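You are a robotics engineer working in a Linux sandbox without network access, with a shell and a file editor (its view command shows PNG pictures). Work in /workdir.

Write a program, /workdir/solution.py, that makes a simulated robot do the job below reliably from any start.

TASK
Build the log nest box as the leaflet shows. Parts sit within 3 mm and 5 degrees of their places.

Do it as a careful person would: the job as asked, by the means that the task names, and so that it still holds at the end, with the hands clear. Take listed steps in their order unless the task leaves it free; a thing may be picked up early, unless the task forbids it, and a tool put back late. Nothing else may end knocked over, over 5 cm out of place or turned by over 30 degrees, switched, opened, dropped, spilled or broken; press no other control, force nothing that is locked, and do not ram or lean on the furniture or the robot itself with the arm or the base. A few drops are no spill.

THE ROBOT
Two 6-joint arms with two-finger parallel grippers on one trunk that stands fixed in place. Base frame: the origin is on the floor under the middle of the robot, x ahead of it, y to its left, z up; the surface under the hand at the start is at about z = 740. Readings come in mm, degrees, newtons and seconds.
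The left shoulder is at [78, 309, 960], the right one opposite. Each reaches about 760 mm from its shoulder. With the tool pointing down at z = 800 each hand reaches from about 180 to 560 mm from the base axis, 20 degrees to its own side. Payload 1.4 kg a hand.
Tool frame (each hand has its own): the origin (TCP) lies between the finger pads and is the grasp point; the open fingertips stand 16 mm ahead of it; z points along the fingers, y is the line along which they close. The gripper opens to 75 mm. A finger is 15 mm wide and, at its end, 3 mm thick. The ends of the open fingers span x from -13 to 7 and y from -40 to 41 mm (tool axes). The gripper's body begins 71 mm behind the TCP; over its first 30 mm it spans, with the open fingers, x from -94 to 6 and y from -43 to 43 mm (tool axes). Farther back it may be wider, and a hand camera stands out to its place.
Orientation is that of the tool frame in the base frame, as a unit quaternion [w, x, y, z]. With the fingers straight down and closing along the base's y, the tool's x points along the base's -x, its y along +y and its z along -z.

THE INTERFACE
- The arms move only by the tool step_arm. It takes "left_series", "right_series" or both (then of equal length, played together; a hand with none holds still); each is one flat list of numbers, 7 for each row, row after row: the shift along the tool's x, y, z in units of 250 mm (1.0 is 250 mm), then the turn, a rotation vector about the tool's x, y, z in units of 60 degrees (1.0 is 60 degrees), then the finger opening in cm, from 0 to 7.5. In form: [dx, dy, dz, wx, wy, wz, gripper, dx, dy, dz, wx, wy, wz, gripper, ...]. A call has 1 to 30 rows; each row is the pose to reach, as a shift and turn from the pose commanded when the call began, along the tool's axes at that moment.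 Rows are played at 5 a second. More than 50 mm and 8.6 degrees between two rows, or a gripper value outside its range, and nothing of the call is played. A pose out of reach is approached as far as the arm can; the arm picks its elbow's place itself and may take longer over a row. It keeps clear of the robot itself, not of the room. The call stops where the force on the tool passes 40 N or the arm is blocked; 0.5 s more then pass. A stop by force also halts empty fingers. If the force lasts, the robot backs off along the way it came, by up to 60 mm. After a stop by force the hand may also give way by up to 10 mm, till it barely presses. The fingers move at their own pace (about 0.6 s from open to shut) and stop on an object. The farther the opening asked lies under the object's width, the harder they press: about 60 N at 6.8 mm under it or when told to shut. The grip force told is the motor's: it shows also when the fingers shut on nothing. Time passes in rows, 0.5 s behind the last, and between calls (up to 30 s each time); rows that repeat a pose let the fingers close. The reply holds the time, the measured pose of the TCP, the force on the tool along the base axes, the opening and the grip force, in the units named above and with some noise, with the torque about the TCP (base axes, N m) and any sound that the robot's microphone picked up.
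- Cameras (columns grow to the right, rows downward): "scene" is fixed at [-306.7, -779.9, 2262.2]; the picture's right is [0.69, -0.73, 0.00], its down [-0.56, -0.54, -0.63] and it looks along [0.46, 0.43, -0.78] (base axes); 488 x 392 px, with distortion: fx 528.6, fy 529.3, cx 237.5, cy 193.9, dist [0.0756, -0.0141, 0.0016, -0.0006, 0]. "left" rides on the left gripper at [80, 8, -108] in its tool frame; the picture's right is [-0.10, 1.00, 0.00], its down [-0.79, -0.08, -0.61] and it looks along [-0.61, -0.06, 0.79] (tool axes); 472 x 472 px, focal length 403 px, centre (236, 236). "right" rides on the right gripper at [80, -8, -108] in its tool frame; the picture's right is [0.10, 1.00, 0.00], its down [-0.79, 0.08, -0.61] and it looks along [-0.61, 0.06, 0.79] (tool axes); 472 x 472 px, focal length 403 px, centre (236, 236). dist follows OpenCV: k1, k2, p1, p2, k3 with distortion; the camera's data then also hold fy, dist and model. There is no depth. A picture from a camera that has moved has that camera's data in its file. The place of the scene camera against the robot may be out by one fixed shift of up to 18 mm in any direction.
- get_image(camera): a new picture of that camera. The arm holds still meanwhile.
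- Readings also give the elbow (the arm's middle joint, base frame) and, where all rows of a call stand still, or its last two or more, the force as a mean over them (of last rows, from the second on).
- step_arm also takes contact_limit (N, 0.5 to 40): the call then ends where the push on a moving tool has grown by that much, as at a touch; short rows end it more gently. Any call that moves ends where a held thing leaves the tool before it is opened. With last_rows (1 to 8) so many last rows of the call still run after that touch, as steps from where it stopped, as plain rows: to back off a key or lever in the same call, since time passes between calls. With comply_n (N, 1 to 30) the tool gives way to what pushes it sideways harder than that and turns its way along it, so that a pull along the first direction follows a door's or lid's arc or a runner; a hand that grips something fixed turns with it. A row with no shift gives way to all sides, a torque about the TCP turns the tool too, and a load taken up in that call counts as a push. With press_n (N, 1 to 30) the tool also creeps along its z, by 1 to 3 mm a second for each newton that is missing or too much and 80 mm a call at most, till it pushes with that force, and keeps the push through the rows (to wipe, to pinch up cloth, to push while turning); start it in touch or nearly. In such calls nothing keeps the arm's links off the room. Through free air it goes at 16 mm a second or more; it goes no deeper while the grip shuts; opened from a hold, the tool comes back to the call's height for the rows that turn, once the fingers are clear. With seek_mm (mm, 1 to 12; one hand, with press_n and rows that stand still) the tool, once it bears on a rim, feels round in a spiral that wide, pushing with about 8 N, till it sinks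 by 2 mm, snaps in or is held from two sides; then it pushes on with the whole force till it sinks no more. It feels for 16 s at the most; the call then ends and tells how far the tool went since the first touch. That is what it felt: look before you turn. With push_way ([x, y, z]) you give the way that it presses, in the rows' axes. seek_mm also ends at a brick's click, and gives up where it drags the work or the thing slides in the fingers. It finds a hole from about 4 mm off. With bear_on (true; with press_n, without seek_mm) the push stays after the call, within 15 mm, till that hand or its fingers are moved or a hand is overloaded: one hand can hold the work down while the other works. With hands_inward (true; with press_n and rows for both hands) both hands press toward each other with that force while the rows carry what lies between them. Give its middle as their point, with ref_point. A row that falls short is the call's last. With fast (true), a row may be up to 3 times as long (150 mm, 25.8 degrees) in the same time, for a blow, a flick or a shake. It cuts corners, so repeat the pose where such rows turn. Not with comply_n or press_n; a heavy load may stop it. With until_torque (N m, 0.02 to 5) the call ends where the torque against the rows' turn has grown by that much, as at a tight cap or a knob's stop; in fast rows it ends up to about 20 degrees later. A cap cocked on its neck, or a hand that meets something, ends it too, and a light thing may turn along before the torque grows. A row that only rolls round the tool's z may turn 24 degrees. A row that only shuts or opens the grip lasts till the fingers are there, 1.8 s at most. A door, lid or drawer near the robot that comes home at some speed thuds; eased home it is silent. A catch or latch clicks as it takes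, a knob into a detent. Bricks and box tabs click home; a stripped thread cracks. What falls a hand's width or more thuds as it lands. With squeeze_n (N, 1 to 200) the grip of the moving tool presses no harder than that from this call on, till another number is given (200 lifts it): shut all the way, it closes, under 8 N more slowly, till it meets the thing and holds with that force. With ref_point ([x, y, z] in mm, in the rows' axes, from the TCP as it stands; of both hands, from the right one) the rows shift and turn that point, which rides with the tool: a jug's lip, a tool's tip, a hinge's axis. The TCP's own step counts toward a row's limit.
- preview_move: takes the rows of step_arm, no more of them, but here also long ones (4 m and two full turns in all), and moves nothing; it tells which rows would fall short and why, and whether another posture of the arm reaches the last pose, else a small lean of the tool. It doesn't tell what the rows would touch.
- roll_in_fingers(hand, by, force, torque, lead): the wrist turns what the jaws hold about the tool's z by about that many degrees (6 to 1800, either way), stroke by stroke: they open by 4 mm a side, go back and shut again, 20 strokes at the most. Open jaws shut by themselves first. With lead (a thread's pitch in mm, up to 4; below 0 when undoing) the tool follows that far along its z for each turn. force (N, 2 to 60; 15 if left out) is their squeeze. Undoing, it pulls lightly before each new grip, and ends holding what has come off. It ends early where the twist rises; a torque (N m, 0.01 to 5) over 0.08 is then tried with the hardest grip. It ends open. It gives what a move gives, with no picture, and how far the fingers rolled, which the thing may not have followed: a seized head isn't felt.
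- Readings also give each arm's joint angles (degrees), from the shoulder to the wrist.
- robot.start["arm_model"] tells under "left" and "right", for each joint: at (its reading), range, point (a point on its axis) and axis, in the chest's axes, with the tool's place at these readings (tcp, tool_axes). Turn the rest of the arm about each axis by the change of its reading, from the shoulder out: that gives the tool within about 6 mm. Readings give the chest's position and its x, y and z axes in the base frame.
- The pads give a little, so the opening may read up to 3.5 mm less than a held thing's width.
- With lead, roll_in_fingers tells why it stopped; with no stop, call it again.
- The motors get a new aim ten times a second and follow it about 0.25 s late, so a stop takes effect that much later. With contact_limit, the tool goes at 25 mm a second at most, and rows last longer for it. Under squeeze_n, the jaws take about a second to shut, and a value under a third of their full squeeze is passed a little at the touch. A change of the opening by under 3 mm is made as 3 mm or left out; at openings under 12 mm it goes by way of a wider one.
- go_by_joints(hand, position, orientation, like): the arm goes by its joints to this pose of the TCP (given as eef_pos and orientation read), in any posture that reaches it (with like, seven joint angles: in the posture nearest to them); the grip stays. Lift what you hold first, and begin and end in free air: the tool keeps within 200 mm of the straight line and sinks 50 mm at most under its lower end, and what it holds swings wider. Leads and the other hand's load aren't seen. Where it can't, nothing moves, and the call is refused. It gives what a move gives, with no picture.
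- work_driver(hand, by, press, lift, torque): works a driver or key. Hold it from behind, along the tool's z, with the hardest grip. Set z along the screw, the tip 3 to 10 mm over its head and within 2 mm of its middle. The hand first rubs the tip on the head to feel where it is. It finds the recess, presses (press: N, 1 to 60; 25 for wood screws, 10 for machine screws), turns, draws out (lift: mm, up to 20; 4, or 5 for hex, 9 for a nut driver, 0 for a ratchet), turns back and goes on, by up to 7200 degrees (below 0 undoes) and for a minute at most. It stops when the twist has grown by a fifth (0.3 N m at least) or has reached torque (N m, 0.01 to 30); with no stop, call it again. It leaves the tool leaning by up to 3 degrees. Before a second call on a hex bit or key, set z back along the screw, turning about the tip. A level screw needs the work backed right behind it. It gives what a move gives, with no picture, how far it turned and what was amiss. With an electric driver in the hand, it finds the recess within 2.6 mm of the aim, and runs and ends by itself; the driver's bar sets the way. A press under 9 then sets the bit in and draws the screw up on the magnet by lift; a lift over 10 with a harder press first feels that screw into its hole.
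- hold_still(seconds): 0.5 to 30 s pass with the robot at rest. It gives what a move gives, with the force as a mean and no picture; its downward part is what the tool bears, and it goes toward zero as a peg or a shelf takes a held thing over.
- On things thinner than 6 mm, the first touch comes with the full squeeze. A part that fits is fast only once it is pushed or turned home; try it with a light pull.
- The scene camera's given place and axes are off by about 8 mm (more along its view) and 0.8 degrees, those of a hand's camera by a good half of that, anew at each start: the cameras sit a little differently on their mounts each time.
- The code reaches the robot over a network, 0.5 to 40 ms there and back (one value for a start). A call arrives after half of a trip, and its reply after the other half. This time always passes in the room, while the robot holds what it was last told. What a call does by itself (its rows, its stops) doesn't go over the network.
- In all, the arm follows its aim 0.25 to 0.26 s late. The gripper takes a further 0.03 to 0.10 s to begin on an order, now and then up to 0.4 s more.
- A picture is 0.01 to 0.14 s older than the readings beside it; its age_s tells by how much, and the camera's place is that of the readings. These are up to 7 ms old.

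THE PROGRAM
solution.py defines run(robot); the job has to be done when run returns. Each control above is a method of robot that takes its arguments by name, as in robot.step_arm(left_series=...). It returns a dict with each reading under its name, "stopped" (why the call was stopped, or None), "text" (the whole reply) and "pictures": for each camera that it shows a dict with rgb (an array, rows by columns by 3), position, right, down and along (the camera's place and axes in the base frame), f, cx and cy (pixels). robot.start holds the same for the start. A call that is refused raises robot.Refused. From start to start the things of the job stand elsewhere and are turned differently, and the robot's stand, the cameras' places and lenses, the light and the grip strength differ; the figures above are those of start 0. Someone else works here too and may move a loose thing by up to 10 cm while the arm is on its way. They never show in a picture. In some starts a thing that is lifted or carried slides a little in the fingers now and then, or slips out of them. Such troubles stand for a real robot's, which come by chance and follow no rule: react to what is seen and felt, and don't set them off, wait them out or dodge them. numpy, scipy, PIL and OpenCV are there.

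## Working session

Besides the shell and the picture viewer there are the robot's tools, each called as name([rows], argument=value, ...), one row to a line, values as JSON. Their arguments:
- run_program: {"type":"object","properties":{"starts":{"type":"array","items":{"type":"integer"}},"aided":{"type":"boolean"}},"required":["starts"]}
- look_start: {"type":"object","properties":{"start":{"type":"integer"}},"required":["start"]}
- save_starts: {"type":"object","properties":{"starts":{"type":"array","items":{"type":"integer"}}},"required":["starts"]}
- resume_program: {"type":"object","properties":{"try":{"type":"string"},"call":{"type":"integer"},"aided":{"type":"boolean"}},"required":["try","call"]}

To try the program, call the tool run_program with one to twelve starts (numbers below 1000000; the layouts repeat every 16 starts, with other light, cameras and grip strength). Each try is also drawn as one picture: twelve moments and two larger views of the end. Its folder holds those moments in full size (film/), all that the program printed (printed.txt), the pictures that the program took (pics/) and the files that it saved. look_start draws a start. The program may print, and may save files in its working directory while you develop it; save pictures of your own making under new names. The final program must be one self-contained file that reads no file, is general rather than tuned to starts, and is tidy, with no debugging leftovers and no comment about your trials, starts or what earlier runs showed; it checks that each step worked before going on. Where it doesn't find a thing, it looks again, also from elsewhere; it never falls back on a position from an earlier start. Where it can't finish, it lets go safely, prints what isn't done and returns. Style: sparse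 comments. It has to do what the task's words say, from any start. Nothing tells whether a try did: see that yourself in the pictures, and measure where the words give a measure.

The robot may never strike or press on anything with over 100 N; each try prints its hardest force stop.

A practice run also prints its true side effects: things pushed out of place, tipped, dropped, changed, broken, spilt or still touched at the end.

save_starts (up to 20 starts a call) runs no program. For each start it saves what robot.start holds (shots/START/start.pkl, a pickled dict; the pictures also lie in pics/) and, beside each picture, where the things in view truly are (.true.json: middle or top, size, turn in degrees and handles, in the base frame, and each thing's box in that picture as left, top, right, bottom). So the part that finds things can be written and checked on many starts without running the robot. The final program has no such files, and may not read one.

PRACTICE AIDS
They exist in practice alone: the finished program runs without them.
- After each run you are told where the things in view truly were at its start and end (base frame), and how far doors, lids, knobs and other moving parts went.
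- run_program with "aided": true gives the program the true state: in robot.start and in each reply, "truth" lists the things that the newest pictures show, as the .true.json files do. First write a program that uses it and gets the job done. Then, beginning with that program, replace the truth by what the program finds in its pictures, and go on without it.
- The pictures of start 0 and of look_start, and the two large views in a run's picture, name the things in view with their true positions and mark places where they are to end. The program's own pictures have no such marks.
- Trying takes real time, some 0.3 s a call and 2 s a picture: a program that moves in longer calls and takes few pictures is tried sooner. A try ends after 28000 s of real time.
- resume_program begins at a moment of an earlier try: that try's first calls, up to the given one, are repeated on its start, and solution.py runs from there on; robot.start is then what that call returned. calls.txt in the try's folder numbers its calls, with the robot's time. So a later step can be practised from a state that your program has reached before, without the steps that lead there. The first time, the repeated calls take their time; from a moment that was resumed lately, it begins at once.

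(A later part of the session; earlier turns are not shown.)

```bash
cd /workdir && python3 dev/sm.py runs/015_start* | cut -c1-700; cat dev/ed.py; cat dev/ck.py; cat mk.py
```

```text
runs/015_start10 s3 <26 site [415 -60] 7 now 25 [482 -48 755 ]> <26 relocate short [ 341 -167 754 ] ('right', 0, 0)> <49 slid floor True [425 -56 755 ] -89 goal [415 -60] -90 0> <49 relocate ridge [245 152 748] ('left', 0, 1)> <53 pinch width 12.8 tilt 0 pitch 15>  | 62:l1r aD   | 78:l2r aD  
  93:s1r aD  <108 relocate short [650 -17 754 ] ('right', -28, 14)>  | 121:s2r aD   | 136:l3l aaD   | 154:l4l aD   | 169:s3r aD   | 186:s4r aD   | 201:l5r aD   | 216:l6l aD   | 233:s5r aD   | 249:s6r aD   | 265:l7l aaD  
  283:l8! <283 relocate long [599 255 754 ] ('left', 8, 6)>  | 298:l8l aD  
  313:pgl ad ad aaD   | 346:hgl aD  
  363:rll <367 pinch width 12.8 tilt 0 pitch 27> <369 route left h 815 room 18 wanted 18> aD  
  379:r1r <384 pinch width 13.4 tilt 0 pitch 33> aaaaD  <415 ! not seated roof True> 
  415:r1r <422 pinch width 13.4 tilt 0 pitch 15> aD  END t=2719 cpu=72
runs/015_start11 s3 <26 site [400 40] 5 now 55 [539 63 755 ]> <26 relocate long [312 59 754 ] ('right', 0, 1)> s1 <31 relocate long [373 8 754 ] ('left', 0, 7)> <45 relocate ridge [392 68 748] ('right', 0, 1)> <51 pinch width 12.9 tilt 0 pitch 15> <54 STOP stopped in row 21 (right hand): the held thing left the tool; the comm> <54 SHORT e> <54 DROPPED ridge [ 434 -331 778]> s1 <68 slid floor True [410 44 755 ] -88 goal [400 40] -90 0> <68 stand up ridge 90 [ 438 -351 747 ] [32, 32] [None, 0]> <73 pinch width 16.5 tilt 0 pitch 15> <75 hand over (([350, -82, 957]), 129, ([40 , -0 , 19]), 1)> <82 pinch width 12.9 tilt 0 pitch 27> <85 handed [-24 -0 38] q 0 w 12>  | 92:l1l aD   | 107:l2l aD   | 
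  220:l5l aad aD  
  244:l6! <244 relocate long [623 276 753] ('left', 8, 6)>  | 257:l6l aD   | 272:s5r aaaD  
  292:s6r ad aD   | 312:l7l aD  
  328:l8! <328 relocate long [691 241 753] ('left', 28, 13)> 
  341:l8l ad aD   | 363:pgl aaD   | 382:hgl aD  
  399:rll <399 route left h 815 room 18 wanted 18> <403 pinch width 12.9 tilt 0 pitch 15> ad ad aD  
  432:r1r <438 pinch width 13.7 tilt 0 pitch 45> aaD  END t=2757 cpu=87
runs/015_start12 s8 <37 SHORT out of reach, approached as far as the arm can: row 6 (row 6: the arm> <37 resync True [ 1 1 -3 2 3 -1]> <39 site [415 0] 7 now 135 [ 655 -103 755 ]> <39 relocate long [330 -47 754 ] ('left', 0, 2)> s1 <53 relocate long [378 160 754] ('left', 0, 2)> s2 <69 relocate ridge [396 -82 748] ('right', 0, 2)> <74 pinch width 13.0 tilt 0 pitch 15> <82 relocate long [425 190 754 ] ('left', 0, 2)> <95 relocate long [481 150 754 ] ('left', 0, 3)> <108 relocate long [488 -76 754 ] ('right', 0, 2)> <132 slid floor True [425 -10 754] -90 goal [415 0] -90 -8> s1  | 135:l1l aD   | 150:l2l aD  
  166:s1r ad aD   | 187:s2r aD   | 202:l3l aD   | 218:l4l aaD   | 235:s3r aD  
  251:s4r <251 route right h 815 room 18 wanted 18> aD   | 266:l5l aD  
  282:l6l ad aD   | 302:s5r aD   | 319:s6r aD   | 335:l7l aD   | 352:l8r aD  
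  370:pgl aD REL[ 0.6 -0.8  2.7  0.6 -1.2 -0.3] 
  388:hgl ad aD  
  409:rlr <414 pinch width 13.0 tilt 0 pitch 15> <416 route right h 815 room 18 wanted 18> aD  
  426:r0! <426 relocate roof [ 658 -336 782] []> <436 slid roof True [ 475 -326 782] -68 goal [ 468 -324] -69 15> 
  436:r1r <440 pinch width 13.6 tilt 0 pitch 21> aD  END t=2667 cpu=76
runs/015_start13 s3 <27 site [415 40] 5 now 27 [485 72 755 ]> <27 relocate long [325 28 754 ] ('right', 0, 1)> <49 slid floor True [420 45 755 ] -89 goal [415 40] -90 0>  | 49:l1l aD   | 65:l2l aD   | 80:s1l aD   | 95:s2r aD   | 111:l3l aD   | 127:l4l aD   | 143:s3r aD   | 159:s4r aD   | 174:l5l aD   | 190:l6l aD   | 206:s5r aaD   | 224:s6r aD   | 239:l7r aD  
  254:l8! <254 relocate long [667 245 754 ] ('left', -15, 9)>  | 270:l8l aD   | 285:pgl aD   | 301:hgl aD  
  318:rll <322 pinch width 12.9 tilt 0 pitch 15> aD REL[2.6 0.6 3.3 2.6 0.  4.7] 
  337:r0! <337 relocate roof [ 719 -115 782] []> <346 slid roof True [ 697 -123 782 ] -79 goal [ 676 -127] -80 52> 
  346:r0! <346 relocate roof [ 697 -123 782 ] []> <354 slid roof True [ 565 -218 781] -80 goal [ 542 -233] -79 46> 
  354:r0! <354 relocate roof [ 565 -218 781] []> <358 pinch width 16.2 tilt 8 pitch 15> <362 slid roof True [ 429 -240 782] -81 goal [ 427 -240] -80 8> 
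  362:r1r <366 pinch width 13.5 tilt 0 pitch 27> aaaD  END t=2439 cpu=66
runs/015_start14 s11 <42 site [385 60] 6 now 9 [428 105 755 ]> <42 relocate ridge [283 64 748] ('right', 0, 1)> <47 pinch width 13.0 tilt 0 pitch 15> <56 relocate short [305 -55 754 ] ('right', 0, 2)> <68 relocate short [402 -11 754 ] ('right', 0, 1)> <89 slid floor True [390 71 755 ] -88 goal [385 60] -90 0> <89 relocate long [207 79 754 ] ('left', -22, 12)>  | 103:l1l aaD   | 120:l2l aD   | 135:s1l aaD   | 152:s2r aD   | 168:l3l aD   | 184:l4l aD   | 200:s3r aaD   | 218:s4r aD   | 233:l5l aD   | 249:l6l aD   | 264:s5r aD  
  280:s6! <280 relocate short [ 276 -207 753] ('right', 0, 2)>  | 292:s6r aD   | 307:l7l aaD  
  325:l8l aD REL[ 2.2 -0.5  2.4  2.2  0.   1.7]  | 340:pgl aD  
  355:hg! <355 relocate gable [210 546 772] ('left', 8, 8)>  | 367:hgl aD  
  383:rlr <388 pinch width 13.0 tilt 0 pitch 21> aD REL[0.7 0.5 2.1 0.7 0.9 2. ] 
  400:r1r <405 pinch width 13.5 tilt 0 pitch 27> aD  END t=2568 cpu=70
runs/015_start15 s16 <54 site [385 60] 33 now 58 [558 88 755 ]> <54 relocate ridge [408 91 748] ('left', 0, 2)> <58 pinch width 12.9 tilt 0 pitch 15> s2 <80 slid floor True [390 63 755 ] -89 goal [385 60] -90 0> s2  | 86:l1l aD  
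  102:l2l ad aD  
  123:s1r aD  s15 s5  | 185:s2r aD   | 201:l3l aD  
  217:l4l aD  s1 
  234:s3r aD  s1  | 252:s4r aD  
  267:l5! <267 relocate long [611 330 753] ('left', 8, 6)>  | 281:l5l aD  
  296:l6! <296 relocate long [717 324 754 ] ('left', 34, 15)> 
  309:l6l <314 STOP stopped in row 4 (left hand): the held thing left the tool; the comman> <314 SHORT e> <314 DROPPED long [453 304 799]> s10 <341 stand up long 90 [449 289 749 ] [38, 38] [0, None]> <347 pinch width 26.6 tilt 0 pitch 15> <349 hand over (([411 , -81, 888]), 40, ([-42, 0, 21]), 1)> <359 handed [-25 0 41] q 0 w 17>  | 366:l6r aD   | 381:s5r aD   | 398:s6r aD  
  416:l7! <416 relocate long [720 115 753] ('left', 34, 16)> 
  430:l7l aD  s15 s15 s15 s15 s15 s15 s15 s15 s15 s15 s15 s13 <845 locate 0 0 [-13 2 -8 -1 -0 1]> s2 END t=3838 cpu=173
runs/015_start3 s11 <44 site [385 60] 6 now 8 [445 85 755 ]> <44 relocate long [304 70 754 ] ('right', 0, 2)> <59 relocate short [350 -62 754 ] ('right', 0, 1)> <81 slid floor True [392 64 755 ] -88 goal [385 60] -90 0> <81 relocate ridge [669 21 748] ('right', 0, 7)> <89 pinch width 13.2 tilt 0 pitch 45> END t=447 cpu=29
runs/015_start4 s2 <24 site [445 40] 8 now 61 [581 38 755 ]> <24 relocate long [379 -31 754 ] ('right', 0, 2)> <37 relocate ridge [448 28 748] ('left', 0, 2)> <42 pinch width 12.9 tilt 0 pitch 15> <59 slid floor True [446 41 755 ] 89 goal [445 40] 90 0> 
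  59:l1l ad aD   | 79:l2l aD  
  95:s1r aad aD   | 118:s2r aD   | 133:l3l aD   | 149:l4l aD   | 166:s3r aD   | 182:s4r aD   | 197:l5r aaaD  
  217:l6! <217 relocate long [628 254 754 ] ('left', 15, 9)>  | 231:l6l aaaD   | 250:s5r aD   | 266:s6r aD  
  281:l7! <281 relocate long [716 62 753] ('left', 40, 17)> <287 pinch width 0.0 tilt 40 pitch 21> 
  290:l7! <290 relocate long [725 266 754] ('left', 22, 13)> 
  305:l7l aD  s1 <324 stand up long 90 [775 55 749 ] [38, 38] [None, None]> <324 relocate long [775 55 749 ] []> 
  324:l8! <324 relocate long [775 55 749 ] []> <324 relocate long [775 55 749 ] []> <324 relocate gable [628 464 772] ('left', 0, 2)> <338 stand up long 90 [775 54 749 ] [38, 38] [None, None]> <338 relocate long [775 54 749 ] []> 
  338:l8! <338 relocate long [775 54 749 ] []> <338 relocate long [775 54 749 ] []> <338 relocate gable [491 304 772] ('left', 0, 0)> <350 stand up long 90 [775 54 749 ] [38, 38] [None, None]> <350 relocate long [775 54 749 ] []> 
  350:l8! <350 relocate long [775 54 749 ] []> <350 relocate long [775 54 749 ] []> <350 relocate gable [473 305 772] ('left', 0, 0)> <362 stand up long 90 [774 55 749 ] [38, 38] [None, None]> <362 relocate long [774 55 749 ] []> 
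  362:l8! <362 relocate long [774 55 749 ] []> <362 relocate long [774 55 749 ] []> <362 relocate gable [475 275 772] ('left', 0, 0)> <375 stand up long 90 [774 55 749 ] [38, 38] [None, None]> <375 relocate long [774 55 749 ] []> 
  375:l8! <375 relocate long [774 55 749 ] []> <375 relocate long [774 55 749 ] []> <375 relocate gable [475 274 772] ('left', 0, 0)> <387 stand up long 90 [774 55 749 ] [38, 38] [None, None]> <387 relocate long [774 55 749 ] []> 
  387:l8! <387 relocate long [774 55 749 ] []> <387 relocate long [774 55 749 ] []> <387 relocate gable [463 305 772] ('left', 0, 0)> <399 stand up long 90 [774 55 749 ] [38, 38] [None, None]> <399 relocate long [774 55 749 ] []> 
  399:l8! <399 relocate long [774 55 749 ] []> <399 relocate long [774 55 749 ] []> <399 relocate gable [477 295 772] ('left', 0, 0)> <411 stand up long 90 [773 56 749 ] [38, 38] [None, None]> <411 relocate long [773 56 749 ] []> 
  411:l8! <411 relocate long [773 56 749 ] []> <411 relocate long [773 56 749 ] []> <411 relocate gable [474 293 772] ('left', 0, 0)> <423 stand up long 90 [773 56 749 ] [38, 38] [None, None]> <423 relocate long [773 56 749 ] []> 
  423:l8! <423 relocate long [773 56 749 ] []> <423 relocate long [773 56 749 ] []> <423 relocate gable [474 275 772] ('left', 0, 0)> <435 stand up long 90 [773 56 749 ] [38, 38] [None, None]> <435 relocate long [773 56 749 ] []> 
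  435:l8! <435 relocate long [773 56 749 ] []> <435 relocate long [773 56 749 ] []> <435 relocate gable [463 284 772] ('left', 0, 0)> <447 stand up long 90 [773 56 749 ] [38, 38] [None, None]> <447 relocate long [773 56 749 ] []> 
  447:l8! <447 relocate long [773 56 749 ] []> <447 relocate long [773 56 749 ] []> <447 relocate gable [463 275 772] ('left', 0, 0)> <459 stand up long 90 [773 56 749 ] [38, 38] [None, None]> <459 relocate long [773 56 749 ] []> 
  459:l8! <459 relocate long [773 56 749 ] []> <459 relocate long [773 56 749 ] []> <459 relocate gable [476 295 772] ('left', 0, 0)> END t=2749 cpu=183
runs/015_start6 s7 <35 site [400 -40] 7 now 60 [ 468 -124 755 ]> <35 relocate ridge [ 297 -126 748] ('left', 0, 1)> <41 pinch width 13.3 tilt 0 pitch 15> <50 relocate long [322 118 754 ] ('left', 0, 1)> <62 relocate long [452 88 754 ] ('left', 0, 2)> <85 slid floor True [399 -45 755 ] -90 goal [400 -40] -90 0> <85 relocate long [ 228 -113 754 ] ('right', 8, 7)>  | 97:l1r aD   | 112:l2l aD   | 128:s1r aD   | 144:s2r aD   | 159:l3l aaaaD  
  181:l4l ad aD   | 202:s3r aD   | 218:s4r aD  
  233:l5l <235 resync False [ 0 -0 1 -1 0 0]> <239 resync False [ 0 0 -3 1 -0 -0]> aD   | 258:l6l aD   | 273:s5r aD   | 290:s6r aD  
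  305:l7l 
  308:l7! <308 relocate long [221 167 753] ('left', -15, 8)> 
  321:l7l <328 resync False [-0 0 -2 1 -0 0 ]> aD  s1  | 340:l8l aD  
  355:pgl ad aD REL[-0.7  0.3  0.1 -0.7  1.   2.5]  | 376:hgl aD  
  391:rll <395 pinch width 13.0 tilt 0 pitch 21> aD REL[-0.6 -1.2  2.1 -0.6 -0.7  2.8] 
  410:r1r <414 pinch width 13.7 tilt 0 pitch 15> aaD  END t=2599 cpu=72
runs/015_start8 s1 <20 resync False [ 0 -2 3 -1 0 -0]> s15 <50 site [445 -60] 11 now 73 [ 529 -110 755 ]> <50 relocate ridge [ 360 -101 748] ('right', 0, 2)> <54 pinch width 12.9 tilt 0 pitch 15> s2 <67 relocate long [374 125 754 ] ('right', 0, 3)> s2 <83 relocate long [376 13 754 ] ('right', 0, 3)> s2 <101 relocate long [422 131 754 ] ('left', 0, 1)> s1 <117 relocate long [537 90 754 ] ('left', 0, 2)> <140 slid floor True [453 -66 755 ] -90 goal [445 -60] -90 0> 
  140:l1r  | 142:l1r aaD   | 159:l2l aD   | 175:s1r aD   | 191:s2r aaD   | 209:l3r aD   | 224:l4l aD   | 240:s3r aD   | 256:s4r aD   | 271:l5r aD   | 287:l6l aD   | 303:s5r aD   | 320:s6r aD  
  335:l7! <335 relocate long [603 159 754 ] ('left', 8, 6)> 
  349:l7l ad ad aD  
  380:l8! <380 relocate long [671 220 753] ('left', 22, 11)> 
  394:l8l ad aD  
  414:pg! <414 relocate gable [624 423 772] ('left', 15, 9)> 
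  428:pgr ad aaaD   | 453:hgl aaD  
  472:rlr <478 pinch width 12.9 tilt 0 pitch 15> aD  
  490:r0! <490 relocate roof [ 622 -381 782] []> <499 slid roof True [ 436 -353 782] -89 goal [ 434 -354] -89 15> 
  499:r1r <503 pinch width 13.7 tilt 0 pitch 15> aaD  END t=2957 cpu=89
above 207 med [ 0.  -0.1 19.1  0.   0.  19.3] sd [1.3 1.1 3.  1.3 1.1 2.9]
felt 154 med [0.1 0.  0.3 0.1 0.  0.3] sd [0.8 1.  0.7 0.8 0.9 0.6]
down 156 med [0.1 0.  0.4 0.1 0.1 0.5] sd [0.6 0.5 0.6 0.6 0.5 1. ]
released 153 med [0.  0.  0.1 0.  0.1 0.1] sd [0.5 0.5 0.5 0.5 0.5 0.6]
in hand 213 med [-0.1  0.  -0.1  0.   0.   0. ] sd [0.9 0.2 0.7 0.5 0.3 0.2]
at grasp 296 med [-0.2 -0.1  0.8  0.   0.   0. ] sd [1.6 1.6 1.4 0.3 0.3 0.2]
def ed(f,*pairs):
    f='/workdir/'+(f if '/' in f else 'src/'+f);s=open(f).read()
    for a,b in zip(pairs[::2],pairs[1::2]):
        if isinstance(a,tuple):
            assert s.count(a[0])==1,(s.count(a[0]),a[0]);i=s.index(a[0]);j=s.index(a[1],i) if a[1] else len(s);s=s[:i]+b+s[j:]
        else:
            assert s.count(a)==1,(s.count(a),a);s=s.replace(a,b)
    open(f,'w').write(s)
import sys;sys.path.insert(0,'/workdir/dev')
from pre import *
def ck(d,n):
    b,st=U(open('%s/ck_%04d.pkl'%(d,n),'rb')).load()
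    for s in b.seats: s.__dict__={**Seat(s.name,s.kind,s.local).__dict__,**s.__dict__}
    return b
import sys,glob,re,shutil,os,time
src=''.join(open(f).read() for f in sorted(glob.glob('/workdir/src/[a-x]_*.py')))
if sys.argv[1:2]==['final']:
    src=''.join(l for l in src.splitlines(True) if not l.rstrip().endswith('#D'))
    src=re.sub(r'\n\n\n(?= )','\n\n',src)
else:
    src="import os;os.environ['OPENBLAS_NUM_THREADS']='1'\n"+src+open('/workdir/dev/wrap.py').read()+'RESUME=%r\nDEV=None\n'%(os.path.abspath(sys.argv[1]) if len(sys.argv)>1 and sys.argv[1]!='-' else None)
    for f in sys.argv[2:]: src+=open(f).read()
open('/workdir/solution.py','w').write(src);compile(src,'solution.py','exec')
os.makedirs('/workdir/old',exist_ok=True);shutil.copy('/workdir/solution.py','/workdir/old/%s.py'%time.strftime('%d_%H%M%S'))
```

```bash
cd /workdir && cat dev/col.py; python3 dev/col.py runs/015_start* runs/013_start* 2>&1 | tail -40; cat dev/tr.py; python3 dev/tr.py runs/015_start{6,8,10,11,12,13,14}
```

```text
import sys;sys.path.insert(0,'/workdir/dev')
from ck import *
def mode(c,r=.05):
    H,a,b=np.histogram2d(*c.T,bins=100,range=[[-1,1],[-1,1]]);H=cv2.GaussianBlur(H,(0,0),1.2);i,j=np.unravel_index(H.argmax(),H.shape);m=np.array([a[i],b[j]])+.01
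    return np.median(c[norm(c-m)<r],0)
if __name__=='__main__':
  for d in sys.argv[1:]:
    out={}
    for n in calls(d,['1-19']):
        h,pic=pre(d,n);v=View(pic,h.camera,h.opening);eye=h.pose@h.camera.mount;ch=chroma_of(cv2.GaussianBlur(v.rgb,(0,0),.8))
        uv=np.argwhere(~v.hidden)[::7,::-1];r=v.rays(uv)@eye[:3,:3].T;p=eye[:3,3]+r*(TABLE-eye[2,3])/r[:,2:];ok=(p[:,0]>330)&(p[:,0]<650)&(abs(p[:,1])<600)
        c=ch[uv[ok,1],uv[ok,0]];t=mode(c[c[:,1]-c[:,0]>0]);w=mode(c[c[:,1]-c[:,0]<-.1]);f=np.median(ch[~grow(~v.hidden,12)],0)
        out.setdefault(h.name,[]).append(np.r_[t,w,f,t-f,h.camera.cast_sum/h.camera.cast_weight,(v.colour[uv[ok,1],uv[ok,0]]==BLUE).mean()])
    for k,v in out.items():
        m=np.mean(v,0);print(d[5:].ljust(11),k[0],'table',m[:2],'sd',np.std(v,0)[:2],'wood',m[2:4],'finger',m[4:6],'t-f',m[6:8],'cast',v[-1][8:10],'blue %.2f'%m[10])
015_start10 l table [-0.24  0.19] sd [0.   0.01] wood [ 0.09 -0.19] finger [-0.08  0.07] t-f [-0.16  0.11] cast [ 0.04 -0.05] blue 0.62
015_start10 r table [-0.29  0.19] sd [0. 0.] wood [ 0.14 -0.13] finger [-0.03 -0.02] t-f [-0.26  0.21] cast [-0.01 -0.04] blue 0.62
015_start11 l table [-0.26  0.19] sd [0. 0.] wood [ 0.16 -0.19] finger [-0.09  0.05] t-f [-0.17  0.14] cast [ 0.02 -0.05] blue 0.57
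015_start11 r table [-0.24  0.17] sd [0.01 0.  ] wood [ 0.14 -0.22] finger [-0.01 -0.01] t-f [-0.23  0.19] cast [ 0.04 -0.05] blue 0.72
015_start12 l table [-0.26  0.17] sd [0.01 0.01] wood [ 0.06 -0.19] finger [-0.1   0.07] t-f [-0.15  0.1 ] cast [ 0.02 -0.06] blue 0.70
015_start12 r table [-0.26  0.18] sd [0.   0.01] wood [ 0.09 -0.17] finger [-0.03 -0.03] t-f [-0.23  0.2 ] cast [ 0.02 -0.05] blue 0.68
015_start13 l table [-0.24  0.21] sd [0.   0.01] wood [ 0.21 -0.2 ] finger [-0.02  0.03] t-f [-0.22  0.17] cast [ 0.05 -0.03] blue 0.49
015_start13 r table [-0.27  0.2 ] sd [0.01 0.02] wood [ 0.12 -0.19] finger [-0.02  0.  ] t-f [-0.24  0.2 ] cast [ 0.02 -0.03] blue 0.70
015_start14 l table [-0.25  0.18] sd [0. 0.] wood [ 0.22 -0.21] finger [-0.04  0.01] t-f [-0.21  0.17] cast [ 0.03 -0.05] blue 0.58
015_start14 r table [-0.25  0.19] sd [0. 0.] wood [ 0.42 -0.19] finger [ 0.01 -0.03] t-f [-0.25  0.22] cast [ 0.04 -0.04] blue 0.62
015_start15 l table [-0.27  0.18] sd [0.01 0.01] wood [ 0.12 -0.22] finger [-0.02 -0.02] t-f [-0.24  0.21] cast [ 0.02 -0.04] blue 0.56
015_start15 r table [-0.12  0.1 ] sd [0.01 0.01] wood [ 0.2  -0.31] finger [ 0.14 -0.14] t-f [-0.26  0.24] cast [0. 0.] blue 0.01
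015_start3  l table [-0.3   0.23] sd [0.   0.01] wood [ 0.11 -0.11] finger [-0.12  0.13] t-f [-0.17  0.1 ] cast [-0.02  0.  ] blue 0.56
015_start3  r table [-0.25  0.2 ] sd [0. 0.] wood [ 0.14 -0.14] finger [-0.01  0.02] t-f [-0.24  0.17] cast [ 0.03 -0.03] blue 0.64
015_start4  l table [-0.27  0.2 ] sd [0.01 0.01] wood [ 0.17 -0.18] finger [-0.03  0.03] t-f [-0.23  0.18] cast [ 0.02 -0.03] blue 0.58
015_start4  r table [-0.3  0.2] sd [0.01 0.01] wood [ 0.1  -0.21] finger [-0.02 -0.04] t-f [-0.28  0.25] cast [-0.02 -0.03] blue 0.67
015_start6  l table [-0.29  0.2 ] sd [0.   0.01] wood [ 0.06 -0.2 ] finger [-0.11  0.08] t-f [-0.18  0.11] cast [-0.01 -0.03] blue 0.72
015_start6  r table [-0.28  0.23] sd [0.   0.01] wood [ 0.21 -0.09] finger [-0.04  0.05] t-f [-0.24  0.18] cast [0.01 0.  ] blue 0.54
015_start8  l table [-0.24  0.2 ] sd [0.01 0.01] wood [ 0.11 -0.23] finger [-0.03  0.05] t-f [-0.22  0.15] cast [ 0.04 -0.04] blue 0.66
015_start8  r table [-0.28  0.24] sd [0.01 0.01] wood [ 0.14 -0.15] finger [0.   0.01] t-f [-0.29  0.24] cast [-0.    0.01] blue 0.57
013_start0  l table [-0.28  0.23] sd [0.   0.01] wood [ 0.08 -0.15] finger [-0.1   0.09] t-f [-0.18  0.14] cast [ 0.   -0.01] blue 0.61
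013_start0  r table [-0.24  0.19] sd [0. 0.] wood [ 0.13 -0.2 ] finger [ 0.   -0.01] t-f [-0.24  0.21] cast [ 0.04 -0.04] blue 0.73
013_start1  l table [-0.27  0.21] sd [0.01 0.  ] wood [ 0.05 -0.15] finger [-0.06  0.08] t-f [-0.21  0.13] cast [ 0.01 -0.02] blue 0.65
013_start1  r table [-0.24  0.18] sd [0.01 0.01] wood [ 0.15 -0.15] finger [ 0.03 -0.05] t-f [-0.27  0.23] cast [ 0.04 -0.05] blue 0.67
013_start2  l table [-0.31  0.24] sd [0. 0.] wood [ 0.06 -0.2 ] finger [-0.11  0.1 ] t-f [-0.2   0.15] cast [-0.03  0.01] blue 0.67
013_start2  r table [-0.36  0.28] sd [0.01 0.  ] wood [ 0.11 -0.08] finger [-0.07  0.02] t-f [-0.29  0.26] cast [-0.08  0.05] blue 0.56
013_start5  l table [-0.31  0.22] sd [0.01 0.01] wood [ 0.16 -0.22] finger [-0.08  0.03] t-f [-0.23  0.19] cast [-0.03 -0.01] blue 0.55
013_start5  r table [-0.29  0.13] sd [0.01 0.16] wood [ 0.19 -0.15] finger [ 0.01 -0.05] t-f [-0.3   0.18] cast [ 0. -0.] blue 0.49
013_start7  l table [-0.2   0.16] sd [0. 0.] wood [ 0.1  -0.21] finger [-0.02  0.01] t-f [-0.19  0.15] cast [ 0.08 -0.07] blue 0.75
013_start7  r table [-0.21  0.16] sd [0. 0.] wood [ 0.14 -0.19] finger [ 0.05 -0.06] t-f [-0.26  0.23] cast [ 0.07 -0.07] blue 0.70
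013_start9  l table [-0.34  0.24] sd [0.01 0.01] wood [ 0.05 -0.22] finger [-0.11  0.07] t-f [-0.23  0.17] cast [-0.06  0.01] blue 0.68
013_start9  r table [-0.34  0.25] sd [0.01 0.01] wood [ 0.14 -0.13] finger [-0.07 -0.01] t-f [-0.27  0.26] cast [-0.06  0.02] blue 0.53
# true offsets of the built parts from their nominal places: python3 dev/tr.py runs
import sys;sys.path.insert(0,'/workdir/dev')
from vw import *
K={'long log':'long','short log':'short','holed gable':'gable','plain gable':'gable','green roof':'roof','nest box floor':'floor'}
A=[]
for d in sys.argv[1:]:
    last={};floor=None;names=set()
    for name,kw,o in stream(d+'/log.pkl'):
        T=o.get('truth',[])
        f=[t for t in T if t['name']=='nest box floor']
        if not f: continue
        F=on_table(*f[0]['centre'][:2],f[0]['yaw'])
        if floor is not None and abs(wrap(f[0]['yaw']-heading(floor)))>45: last={}
        floor=F
        for t in T:
            k=K.get(t['name'],'ridge')
            for i,s in enumerate(make_seats(1)):
                if s.kind==k:
                    c=apply(F@s.local,SHAPES[k].centre);e=np.array(t['centre'])-c
                    if norm(e)<9: last[i]=(e,wrap(t['yaw']-heading(F@s.local),180),t['tilt'])
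    rows=[[last[i][0] for i in g if i in last] for g in [(2*j,2*j+1) for j in range(8)]+[(16,),(17,)]]
    m=np.array([np.mean(r,0) if r else [np.nan]*3 for r in rows]);A.append(m)
    print(d[5:],'x',*['%4.1f'%v for v in m[:,0]],'| y',*['%4.1f'%v for v in m[:,1]],'| z',*['%.0f'%v for v in m[-4:,2]],'| max %.1f'%max([norm(v[0]) for v in last.values()]+[0]),'yaw',max([abs(v[1]) for v in last.values()]+[0]).__round__(),'tilt',max([v[2] for v in last.values()]+[0]),len(last))
import warnings;warnings.simplefilter('ignore')
print('mean',np.nanmean(A,0).T.round(1))
015_start6 x  1.0  1.0  1.5  2.0  2.0  2.0  2.0  2.0  nan  nan | y  0.0  0.0  0.0 -1.0 -1.0  0.0  0.0  0.1  nan  nan | z -1 -1 nan nan | max 2.5 yaw 0 tilt 0 15
015_start8 x  1.0  1.0  0.5  1.0  1.0  2.0  2.0  2.0  nan  nan | y  0.0  0.0  0.0  0.5  1.0  0.5  1.0  1.0  nan  nan | z -1 -1 nan nan | max 3.0 yaw 1 tilt 0 16
015_start10 x  0.5  1.0  1.5  1.0  1.5  2.0  2.5  2.0  nan  nan | y  0.0  0.5  1.0  0.5  0.0 -0.5  0.0  0.5  nan  nan | z -1 -1 nan nan | max 3.1 yaw 1 tilt 0 16
015_start11 x  0.5  0.0 -0.5  0.0  0.5  1.0  1.0  2.0  nan  nan | y  1.0  1.0  1.0  1.0  1.0  0.5  0.0 -0.8  nan  nan | z -1 -1 nan nan | max 2.4 yaw 0 tilt 0 15
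015_start12 x  0.0  1.0  1.0  1.0  1.5  2.0  1.5  2.0  nan  nan | y  1.0  0.0  1.0  0.0  0.0  0.5  1.0  0.8  nan  nan | z -1 -1 nan nan | max 2.4 yaw 0 tilt 0 15
015_start13 x  0.0  0.5  1.0  1.0  1.0  1.0  0.0  0.0  nan  nan | y  0.0  0.0  0.0  0.0  0.0  1.0  1.0  1.0  nan  nan | z -1 -1 nan nan | max 1.7 yaw 0 tilt 0 15
015_start14 x  0.0  0.0 -0.5  0.0  0.5  0.0  0.5  0.0  nan  nan | y -1.0 -0.5  0.0  0.5  1.0  1.5  1.0  1.0  nan  nan | z -1 -1 nan nan | max 2.2 yaw 0 tilt 0 16
mean [[ 0.4  0.6  0.6  0.9  1.1  1.4  1.4  1.4  nan  nan]
 [ 0.1  0.1  0.4  0.2  0.3  0.5  0.6  0.5  nan  nan]
 [ 0.   0.   0.   0.  -1.  -1.  -1.  -1.   nan  nan]]
```

```bash
cd /workdir && cat dev/dr.py; python3 dev/dr.py runs/015_start{6,8,10,11,12,13,14}; cat dev/tt.py; cat dev/wrap.py
```

```text
# estimated offsets (base axes) from the nominal seat: above, down, released, end
import sys;sys.path.insert(0,'/workdir/dev')
from vw import *
S=make_seats(1);R=[]
def off(P,pred):
    F=[p for p in P if p[0]=='floor']
    out={}
    for p in P if F else ():
        if pred(p):
            for i,s in enumerate(S):
                if s.kind==p[0]:
                    e=(p[1]-F[0][1]@s.local)[:3,3]
                    if norm(e[:2])<7 and -4<e[2]<(27 if p[3]=='Hand' else 4): out[i]=e
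    return out
for d in [a for a in sys.argv[1:] if a!='v']:
    st={}
    for n,h,eye,q,P in (v[:5] for v in stream(d+'/views.pkl')):
        for i,e in off(P,lambda p:p[3]=='Hand').items():
            s=st.setdefault(i,{});s['above' if e[2]>8 else 'down']=e;s['h']=h;s.pop('rel',0)
        for i,e in off(P,lambda p:p[3]=='Part').items():
            s=st.setdefault(i,{});s.setdefault('rel',e);s['end']=e
    for i,s in sorted(st.items()):
        if all(k in s for k in('above','down','rel')):
            b=[st[j]['end'] for j in range(2*(i//2)-2,2*(i//2)) if j in st and 'end' in st[j]] if i<17 else [st[j]['end'] for j in (14,15) if j in st]
            b=np.mean(b,0) if b else np.zeros(3);R.append((S[i].kind,s['h'],i,*[s[k][:2] for k in('above','down','rel','end')],b[:2]))
            if 'v' in sys.argv: print(d[5:],*R[-1])
    print(d[5:],'end',*['%d:%.1f,%.1f,%.1f'%(i,*st[i]['end']) for i in range(12,18) if i in st and 'end' in st[i]])
for k in('long','short','gable','ridge','roof'):
  for h in('left','right'):
    r=np.array([x[3:] for x in R if x[0]==k and x[1]==h])
    if len(r): print(k,h,len(r),*['%s %s±%s'%(t,v.mean(0).round(1),v.std(0).round(1)) for t,v in(('above',r[:,0]),('down',r[:,1]),('rel-down',r[:,2]-r[:,1]),('end-rel',r[:,3]-r[:,2]),('end-below',r[:,3]-r[:,4]))])
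015_start6 end 12:1.0,0.0,-0.1 13:1.2,0.3,-0.2 14:1.4,0.5,-0.1 15:1.5,0.8,0.4 16:1.3,-0.4,1.6 17:0.6,0.0,0.3
015_start8 end 12:0.9,0.0,-0.3 13:0.9,0.2,-0.1 14:0.9,0.7,-0.0 15:1.4,0.3,0.2 16:1.8,-0.3,0.5 17:2.0,-0.5,-1.2
015_start10 end 12:-0.1,-0.3,-0.2 13:1.6,-0.2,-0.0 14:1.3,0.4,0.3 15:1.7,-0.1,0.2 16:0.8,0.2,1.2 17:1.9,-0.1,-1.2
015_start11 end 12:0.5,-0.5,0.0 13:0.8,0.1,-0.2 14:1.3,-0.4,-0.4 15:1.6,-0.1,0.3 16:0.7,-1.1,1.7 17:0.7,-0.9,0.2
015_start12 end 12:1.4,-0.2,-0.2 13:0.8,-0.1,-0.4 14:1.2,0.5,-0.1 15:2.1,0.6,-0.1 16:1.0,-0.2,0.5 17:1.1,0.7,0.0
015_start13 end 12:1.4,-0.2,-0.4 13:0.9,0.8,0.2 14:0.9,0.0,0.1 15:1.3,0.9,0.3 16:0.6,-0.1,1.5 17:1.8,0.1,0.1
015_start14 end 12:1.1,0.5,-0.1 13:-0.0,0.6,0.1 14:0.3,1.0,0.2 15:0.7,1.0,0.4 16:0.1,0.1,1.7 17:-0.6,0.8,-0.0
long left 46 above [0.4 0. ]±[1.  0.9] down [0.2 0. ]±[0.6 0.4] rel-down [0.  0.1]±[0.5 0.2] end-rel [0.3 0. ]±[0.4 0.2] end-below [-0.1  0.1]±[0.4 0.3]
long right 10 above [0.7 0. ]±[1.  0.8] down [-0.1 -0.3]±[0.7 0.3] rel-down [0.1 0.1]±[0.4 0.2] end-rel [0.2 0.2]±[0.2 0.2] end-below [-0.3 -0.1]±[0.5 0.3]
short left 2 above [-1.   0.9]±[1.  0.5] down [0.2 0.1]±[0.4 0. ] rel-down [-0.1  0. ]±[0.  0.1] end-rel [0.3 0. ]±[0.3 0.1] end-below [0.2 0.2]±[0.6 0.1]
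short right 40 above [0.3 0.1]±[1. 1.] down [ 0.6 -0.4]±[0.4 0.5] rel-down [-0.1  0.3]±[0.2 0.3] end-rel [0.4 0.1]±[0.3 0.3] end-below [ 0.5 -0.1]±[0.3 0.3]
gable left 12 above [0.3 0.3]±[0.9 1. ] down [1.  0.4]±[0.4 0.6] rel-down [-0.1 -0.1]±[0.5 0.6] end-rel [0.3 0.2]±[0.3 0.4] end-below [0.3 0.4]±[0.4 0.3]
gable right 2 above [-0.1 -0.2]±[0.6 0.1] down [1.1 0.7]±[0.1 0.7] rel-down [-0.7 -0.6]±[0.3 0.4] end-rel [1.1 0.1]±[0.4 0. ] end-below [0.7 0.2]±[0.2 0. ]
ridge left 2 above [0.4 0.4]±[0.5 0.8] down [-0.2 -0. ]±[0.3 0.3] rel-down [-0.2  0.1]±[1.3 0.1] end-rel [1.1 0. ]±[1.5 0. ] end-below [-0.6 -0.2]±[0.1 0.3]
ridge right 4 above [0.7 0.9]±[1.1 1. ] down [ 0.3 -0.3]±[0.1 0.4] rel-down [0.5 0. ]±[0.7 0.2] end-rel [ 0.1 -0.1]±[0.3 0.4] end-below [-0.3 -0.8]±[0.5 0.1]
roof left 7 above [0.8 0.2]±[1.  0.8] down [1.2 0.5]±[0.6 0.8] rel-down [-0.1 -0. ]±[0.2 0.2] end-rel [-0.  -0.4]±[0.3 0.8] end-below [-0.2 -0.4]±[0.7 0.3]
# true movement of each built part (base axes) from 'down' to 'released' to the next seatings, against the true floor
import sys,re;sys.path.insert(0,'/workdir/dev')
from vw import *
K={'long log':'long','short log':'short','holed gable':'gable','plain gable':'gable','nest box floor':'floor'}
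S=make_seats(1);R={}
for d in sys.argv[1:]:
    N=[l.split() for l in open(d+'/notes.txt')];ev=[];dn=None
    for w in N:
        if w[1:2]==['down']: dn=int(w[0])
        if w[1:2]==['released']: ev.append((dn,int(w[0])))
    want={n for e in ev for n in e};T={}
    for i,(name,kw,o) in enumerate(stream(d+'/log.pkl')):
        if i+1 in want:
            f=[t for t in o['truth'] if t['name']=='nest box floor']
            if not f: continue
            F=on_table(*f[0]['centre'][:2],wrap(f[0]['yaw']-45,180)+45);T[i+1]={'F':np.array(f[0]['centre'][:2])}
            for t in o['truth']:
                for j,s in enumerate(S):
                    e=np.array(t['centre'])-apply(F@s.local,SHAPES[s.kind].centre)
                    if s.kind==K.get(t['name']) and norm(e)<6: T[i+1][j]=e[:2]
    seen=set()
    for k,(a,b) in enumerate(ev):
        if a not in T or b not in T: continue
        new=[j for j in T[b] if j!='F' and j not in seen];seen|=set(T[b])
        if len(new)!=1 or new[0] not in T[a]: continue
        j=new[0];kind=S[j].kind;add=lambda k,v:R.setdefault((kind,k),[]).append(v)
        below=[T[b][i] for i in range(2*(j//2)-2,2*(j//2)) if i in T[b]]
        if len(below)==2 or j<2: add('rel-below',T[b][j]-(np.mean(below,0) if below else 0))
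        add('rel-down',T[b][j]-T[a][j]);add('floor rel-down',T[b]['F']-T[a]['F'])
        if k+1<len(ev) and ev[k+1][0] in T:
            n=T[ev[k+1][0]];add('floor next-rel',n['F']-T[b]['F'])
            if j in n: add('next-rel',n[j]-T[b][j])
        if k and ev[k-1][1] in T:
            p=T[ev[k-1][1]];c=[T[a][i]-p[i] for i in p if i!='F' and i in T[a]]
            if c: add('others by this',np.mean(c,0))
for k,v in sorted(R.items()): print(k,len(v),np.mean(v,0),'±',np.std(v,0)/len(v)**.5)


# ---- development wrapper
import pickle as _pk, time as _t, os as _os, sys as _sys, traceback as _tb
np.set_printoptions(precision=1,suppress=True,linewidth=200,legacy='1.25')
class Rec:
    def __init__(s,robot,n=0): s.r=robot;s.start=robot.start;s.Refused=robot.Refused;s.n=n;s.log=[];s.clock=0
    def __getattr__(s,name):
        def call(**kw):
            try: o=getattr(s.r,name)(**kw)
            except s.Refused as e: note('REFUSED',name,str(e)[:200]);raise
            s.n+=1;s.clock=o.get('clock',s.clock)
            if o.get('stopped'): note('STOP',o['stopped'],o['text'][-300:].replace('\n',' | '))
            c={k:v for k,v in o.items() if k!='pictures'};c['pictures']={h:{**p,'rgb':cv2.imencode('.png',p['rgb'])[1]} for h,p in o.get('pictures',{}).items()}
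            _pk.dump((name,kw,c),_LOG);_LOG.flush()
            return o
        return call
def note(*a):
    print('%d'%REC.n,*a,file=_NOTES,flush=True)
class _P(_pk.Pickler):
    def persistent_id(s,o):
        if isinstance(o,Rec): return 'robot'
        if isinstance(o,type) and globals().get(o.__name__) is o: return 'class:'+o.__name__
        if isinstance(o,Shape):
            for k,v in SHAPES.items():
                if v is o: return 'shape:'+k
class _U(_pk.Unpickler):
    def persistent_load(s,i): return REC if i=='robot' else SHAPES[i[6:]] if i.startswith('shape:') else globals()[i[6:]]
def checkpoint(b):
    note('checkpoint t=%.0f cpu=%.0f clock=%.0f'%(_t.time()-_T0,_t.process_time(),REC.clock))
    with open('ck_%04d.pkl'%REC.n,'wb') as f: _P(f).dump((b,RNG.bit_generator.state))
_look=Hand.look
def _predump(self,picture):
    import io,zlib,gc
    hs=[o for o in gc.get_objects() if type(o) is Hand];vs=[h.view for h in hs]
    for h in hs: h.view=None
    f=io.BytesIO();_P(f).dump((self,{**picture,'rgb':cv2.imencode('.png',picture['rgb'])[1]}))
    for h,v in zip(hs,vs): h.view=v
    _os.makedirs('pre',exist_ok=True);open('pre/%04d.z'%REC.n,'wb').write(zlib.compress(f.getvalue(),1))
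def _dlook(self,picture=None,*a,**k):
    picture=picture or self.snap();_predump(self,picture)
    _look(self,picture,*a,**k);v=self.view
    _pk.dump((REC.n,self.name,v.eye,v.quality,[(p.kind,p.pose,p.roll,type(p.parent).__name__,p.quality) for p in self.world.parts]),_VIEWS);_VIEWS.flush()
Hand.look=_dlook
_read=Hand.read
def _dread(self,reply):
    _read(self,reply);print(REC.n,self.name,*np.r_[self.aim,self.joints,self.sag,reply[self.name+'_ft_force']].round(3),file=_MOVES,flush=True)
Hand.read=_dread
_run=run
def run(robot):
    global _MOVES,REC,_LOG,_NOTES,_T0,_VIEWS
    _T0=_t.time();_MOVES=open('moves.txt','w');_LOG=open('log.pkl','wb');_NOTES=open('notes.txt','w');_VIEWS=open('views.pkl','wb');REC=Rec(robot)
    _pk.dump(robot.start,open('start.pkl','wb'))
    try:
        if RESUME:
            REC.n=int(RESUME[-8:-4]);note('resume',REC.n);b,st=_U(open(RESUME,'rb')).load();RNG.bit_generator.state=st;DEV(b) if DEV else b.carry_on()
        else: _run(REC)
    except Exception:
        note(_tb.format_exc());print(_tb.format_exc().splitlines()[-1])
    note('END t=%.0f cpu=%.0f'%(_t.time()-_T0,_t.process_time()))
```

```bash
cd /workdir && for d in runs/01[1-5]_start*; do awk -v d=$d '/approach/{a=""} /at grasp/{s=$0; sub(/.*at grasp/,"",s); a=a s} /pinch width/{ if ($6!=0) print substr(d,6), $1, "w",$4,"tilt",$6,"p",$8, a}' $d/notes.txt; done | sed 's/  */ /g' | cut -c1-150
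```

```text
012_start0 330 w 17.0 tilt -15 p 21 [ 1.4 0.4 4.7 -0.2 0.2 0.1] [-0.7 1.4 -0.8 -0.5 0.2 0.2]
012_start3 74 w 12.6 tilt -22 p 33 [13.7 18.1 13.3 -2.2 1.8 0.6] [ 0.1 2.8 0.9 -0.4 0.2 0.2]
012_start3 306 w 17.2 tilt 8 p 15 [-1.2 -2.1 2.3 0.4 0.1 -0.2] [-1.4 -1.6 2.2 0.2 -0.1 0.2]
012_start7 276 w 17.0 tilt 8 p 15 [-0.2 -0.5 2.8 0. 0.3 0. ] [ 0.5 -0.5 2.4 0. -0.1 0. ]
012_start7 337 w 17.0 tilt 15 p 15 [ 0.6 -4. 5.8 0.7 -0. -0.2] [-0.8 -0.6 0.8 0.5 0.1 -0.1]
012_start9 90 w 17.2 tilt 8 p 15 [-0.8 -0.7 -1.4 -0.1 -0.1 0.1] [-1.1 -1. -1.3 0.1 -0.3 0. ]
012_start9 181 w 16.8 tilt 8 p 33 [ 1.9 -2.6 0.5 0.4 0.3 -0.1] [ 5.3 -3. 3.7 0.7 0.6 -0.3]
012_start9 308 w 17.2 tilt -28 p 15 [-1.2 0.9 1. 0.2 -0.3 0.5] [-1.5 0.8 1.2 -0.1 -0.4 0.5]
013_start0 211 w 17.3 tilt -15 p 21 [ 0.8 0.2 1.5 -0.1 0.4 -0.1] [ 2.2 3.5 3.8 -0.6 0.2 0.2]
013_start0 293 w 16.7 tilt 40 p 15 [-0.5 -3.3 2.1 0.8 0.3 -0.2] [-0.4 -3.2 2. 0.4 0. 0.1]
013_start0 338 w 16.7 tilt 46 p 15 [-0.5 -4.6 2.5 0.5 0.3 -0.3] [-0.8 -2.5 1.2 0.2 -0. -0.2]
013_start1 224 w 17.2 tilt 8 p 8 [-0.8 -2.9 2.6 0.7 -0.2 -0.2] [ 0.5 0.4 -0. 0.1 -0.1 -0. ]
013_start1 252 w 17.2 tilt 15 p 15 [-0.4 -3.3 0.4 0.6 0.4 -0.1] [ 0.8 -2. 1.2 0.2 0.2 -0. ]
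013_start1 408 w 18.7 tilt 15 p 39 [ 3.7 -0.8 3.5 0.4 0.1 -0.3] [ 6.2 -2.5 2.9 0.5 0.2 -0.5]
013_start2 281 w 17.1 tilt 8 p 27 [-2.5 2.3 -1.4 -0.8 0.1 0.7] [ 1.2 -3.1 4. 0.9 0.1 -0.1]
013_start2 372 w 17.1 tilt 22 p 27 [-1. 2.8 2. -0.5 -0.1 0.4] [-1.7 0.7 -0.6 0. -0.1 0. ]
013_start5 337 w 17.1 tilt 15 p 15 [ 1. -0.8 0.9 0.2 0.2 0.1] [-0.2 -0.2 0.7 0. 0. -0. ]
013_start5 369 w 17.4 tilt 22 p 15 [-0.3 1.8 -0.2 0. 0.3 0.4] [ 0.2 1.2 0. -0.1 -0. 0. ]
013_start7 90 w 17.3 tilt 40 p 27 [-1.7 -0.5 0.7 -0.2 -0. 0.1] [ 1.5 -1.4 0.3 0.3 0.1 0.1]
013_start7 171 w 17.0 tilt 8 p 15 [-0.5 -0.4 1.8 0.1 0.3 0.2] [ 1. -0.2 -0.7 0.4 -0.2 -0.2]
013_start7 314 w 17.0 tilt 15 p 21 [ 0.7 -1.4 4.9 0.1 0.2 -0.1] [-2.6 1.7 -1. -0.4 -0.2 0.3]
013_start7 344 w 16.6 tilt 28 p 33 [ 3.3 -6.6 5.3 0.8 0.2 -0.2] [ 3. -4.4 3.1 0.5 0.2 -0.3]
013_start7 459 w 0.0 tilt -46 p 15 [-0.7 7.6 4. -0.9 0.1 0.1] [ 1. 6. 2.8 -0.5 0.3 0. ]
013_start7 467 w 0.0 tilt -46 p 27 [-0.7 6.3 0.8 -0.5 0.1 0.4] [-2.7 -2.8 -2. -0. 0.1 0.2]
013_start7 478 w 0.0 tilt 52 p 15 [-0.8 -9. -2.4 0.7 -0. 0.1] [ 0.3 6.1 -4. -0.4 -0.1 0.1]
013_start7 492 w 0.0 tilt -46 p 15 [-1.5 -5.8 -0.8 1.4 -0.3 -0.2] [-1. -2.1 -3.1 -0.1 -0.1 0.3]
013_start7 502 w 0.3 tilt -52 p 15 [-1.9 3.7 2.9 -0.3 0.1 0.2] [-3.4 -2.1 -0.3 0.2 -0.2 -0.1]
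013_start7 510 w 0.0 tilt -52 p 15 [-1.3 5.7 1.6 -0.3 0. 0.3] [-0. -4.7 -1.9 0.2 0. 0.1]
013_start7 518 w 0.0 tilt -52 p 15 [-2.1 -0.6 -3.7 0.5 0.3 0.4] [-1.7 -6.2 -3.5 0.3 0.2 -0. ]
013_start9 77 w 17.2 tilt 8 p 15 [-1. -0.4 0.6 0.4 -0.2 -0.2]
013_start9 107 w 17.2 tilt 8 p 33 [ 3.5 -6.6 4.3 1. 0.8 -0.6] [-1.9 2.8 -4.8 -0.6 0.2 0.2]
013_start9 283 w 17.2 tilt -28 p 15 [-1.1 1.1 0.8 0.1 -0.7 0.3] [-1.8 0.8 1.3 0.1 -0.6 0.4]
014_start7 467 w 16.0 tilt -8 p 15 [-0.4 0.3 2.2 -0.2 0.3 0.1] [ 0.5 2.1 3.5 -0.3 0.3 -0.1]
015_start10 113 w 17.0 tilt -28 p 21 [ 0.4 1.4 2.2 -0.2 0.5 -0.1] [-1.6 1.5 1.8 -0.1 -0.1 -0.2]
015_start10 290 w 17.0 tilt 8 p 15 [-1.5 -2.9 4.5 0.7 0.1 0.1] [-0.8 0.9 0.2 -0. -0.1 0.1]
015_start11 249 w 17.1 tilt 8 p 15 [-1.9 -0.6 2.4 0.1 -0.1 0.1] [-2.1 1. -0.7 -0.1 -0.1 0.1]
015_start11 333 w 17.1 tilt 28 p 15 [ 0.5 1.4 0.5 -0. 0.1 0.1] [ 2.3 -4.7 3.7 0.3 0.1 -0.4]
015_start12 128 w 17.9 tilt -8 p 15 [ 0.4 5.6 5.7 -1.1 0.5 0.1] [ 0.1 0.6 -0.8 -0.1 -0. 0.2]
015_start12 432 w 17.9 tilt 15 p 27 [0.3 0.7 0.9 0. 0.4 0.1]
015_start13 262 w 17.2 tilt -15 p 27 [-0.9 1.1 -0.4 -0.4 0.5 0. ] [ 2.2 5.3 2.7 -0.6 0.4 0.4]
015_start13 358 w 16.2 tilt 8 p 15 [ 0.3 -0.5 0.7 0. 0.1 -0.1]
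015_start14 94 w 17.0 tilt -22 p 15 [-3.1 -0.3 -0.1 0.2 -0. 0.3] [-1.8 1. -0.4 -0.1 -0.3 0.2]
015_start14 359 w 17.3 tilt 8 p 10 [-0.3 0.1 -0.8 -0.4 0.4 0.1]
015_start15 273 w 17.0 tilt 8 p 15 [-0. -1.7 3.9 0.3 0.2 0.3] [-0.3 -2.1 2.2 0.4 0.1 -0.1]
015_start15 301 w 16.6 tilt 34 p 15 [-1.8 -3.6 3.5 0.6 -0. -0.2] [ 0.9 -3.7 2.4 0.5 -0.2 -0.1]
015_start15 422 w 16.6 tilt 34 p 27 [ 0.5 -4.7 2.5 1. 0.3 -0.3] [-0.1 -2. 0.9 0.3 0.1 -0.4]
015_start4 223 w 17.5 tilt 15 p 15 [ 2.1 -2.5 3. 0.6 0.3 -0.2] [-0.6 -5.3 3.5 0.7 0.1 -0. ]
015_start4 287 w 0.0 tilt 40 p 21 [ 1.8 -3.5 1.6 0.1 0.3 -0.1] [ 2.6 -6.7 0.8 0.3 0.1 -0.2]
015_start4 297 w 16.7 tilt 22 p 39 [ 4.8 -3.6 5.4 0.4 0.5 -0.1] [ 5.4 -0.9 3.8 0.3 0.4 -0.2]
015_start6 89 w 17.2 tilt 8 p 21 [-0.2 0.1 1.1 0.2 0.2 -0.1]
015_start6 313 w 17.2 tilt -15 p 15 [-2.1 1.3 -1.1 -0.2 -0.4 0.6] [-1.5 0.3 -0.2 -0.1 -0.1 0.3]
015_start8 341 w 17.1 tilt 8 p 15 [-1.2 -3.5 -0.9 0.6 0.1 -0. ] [-1.7 -1.1 -2.3 -0.1 -0.1 0.1]
015_start8 386 w 17.4 tilt 22 p 15 [ 0.1 1.5 1.7 -0.3 -0. 0.1] [-0.8 -2.2 3.3 0.3 -0.1 0.1]
015_start8 419 w 17.4 tilt 15 p 15 [-0.6 -0.8 3.7 0.3 -0.2 -0.2] [-0.6 2.4 0.2 -0.2 -0. 0.3]
015_start8 495 w 16.8 tilt 15 p 15 [ 3.6 -1.2 4. 0.4 0.3 -0.2] [ 0.6 -4.1 5.8 0.5 0. -0.1]
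```

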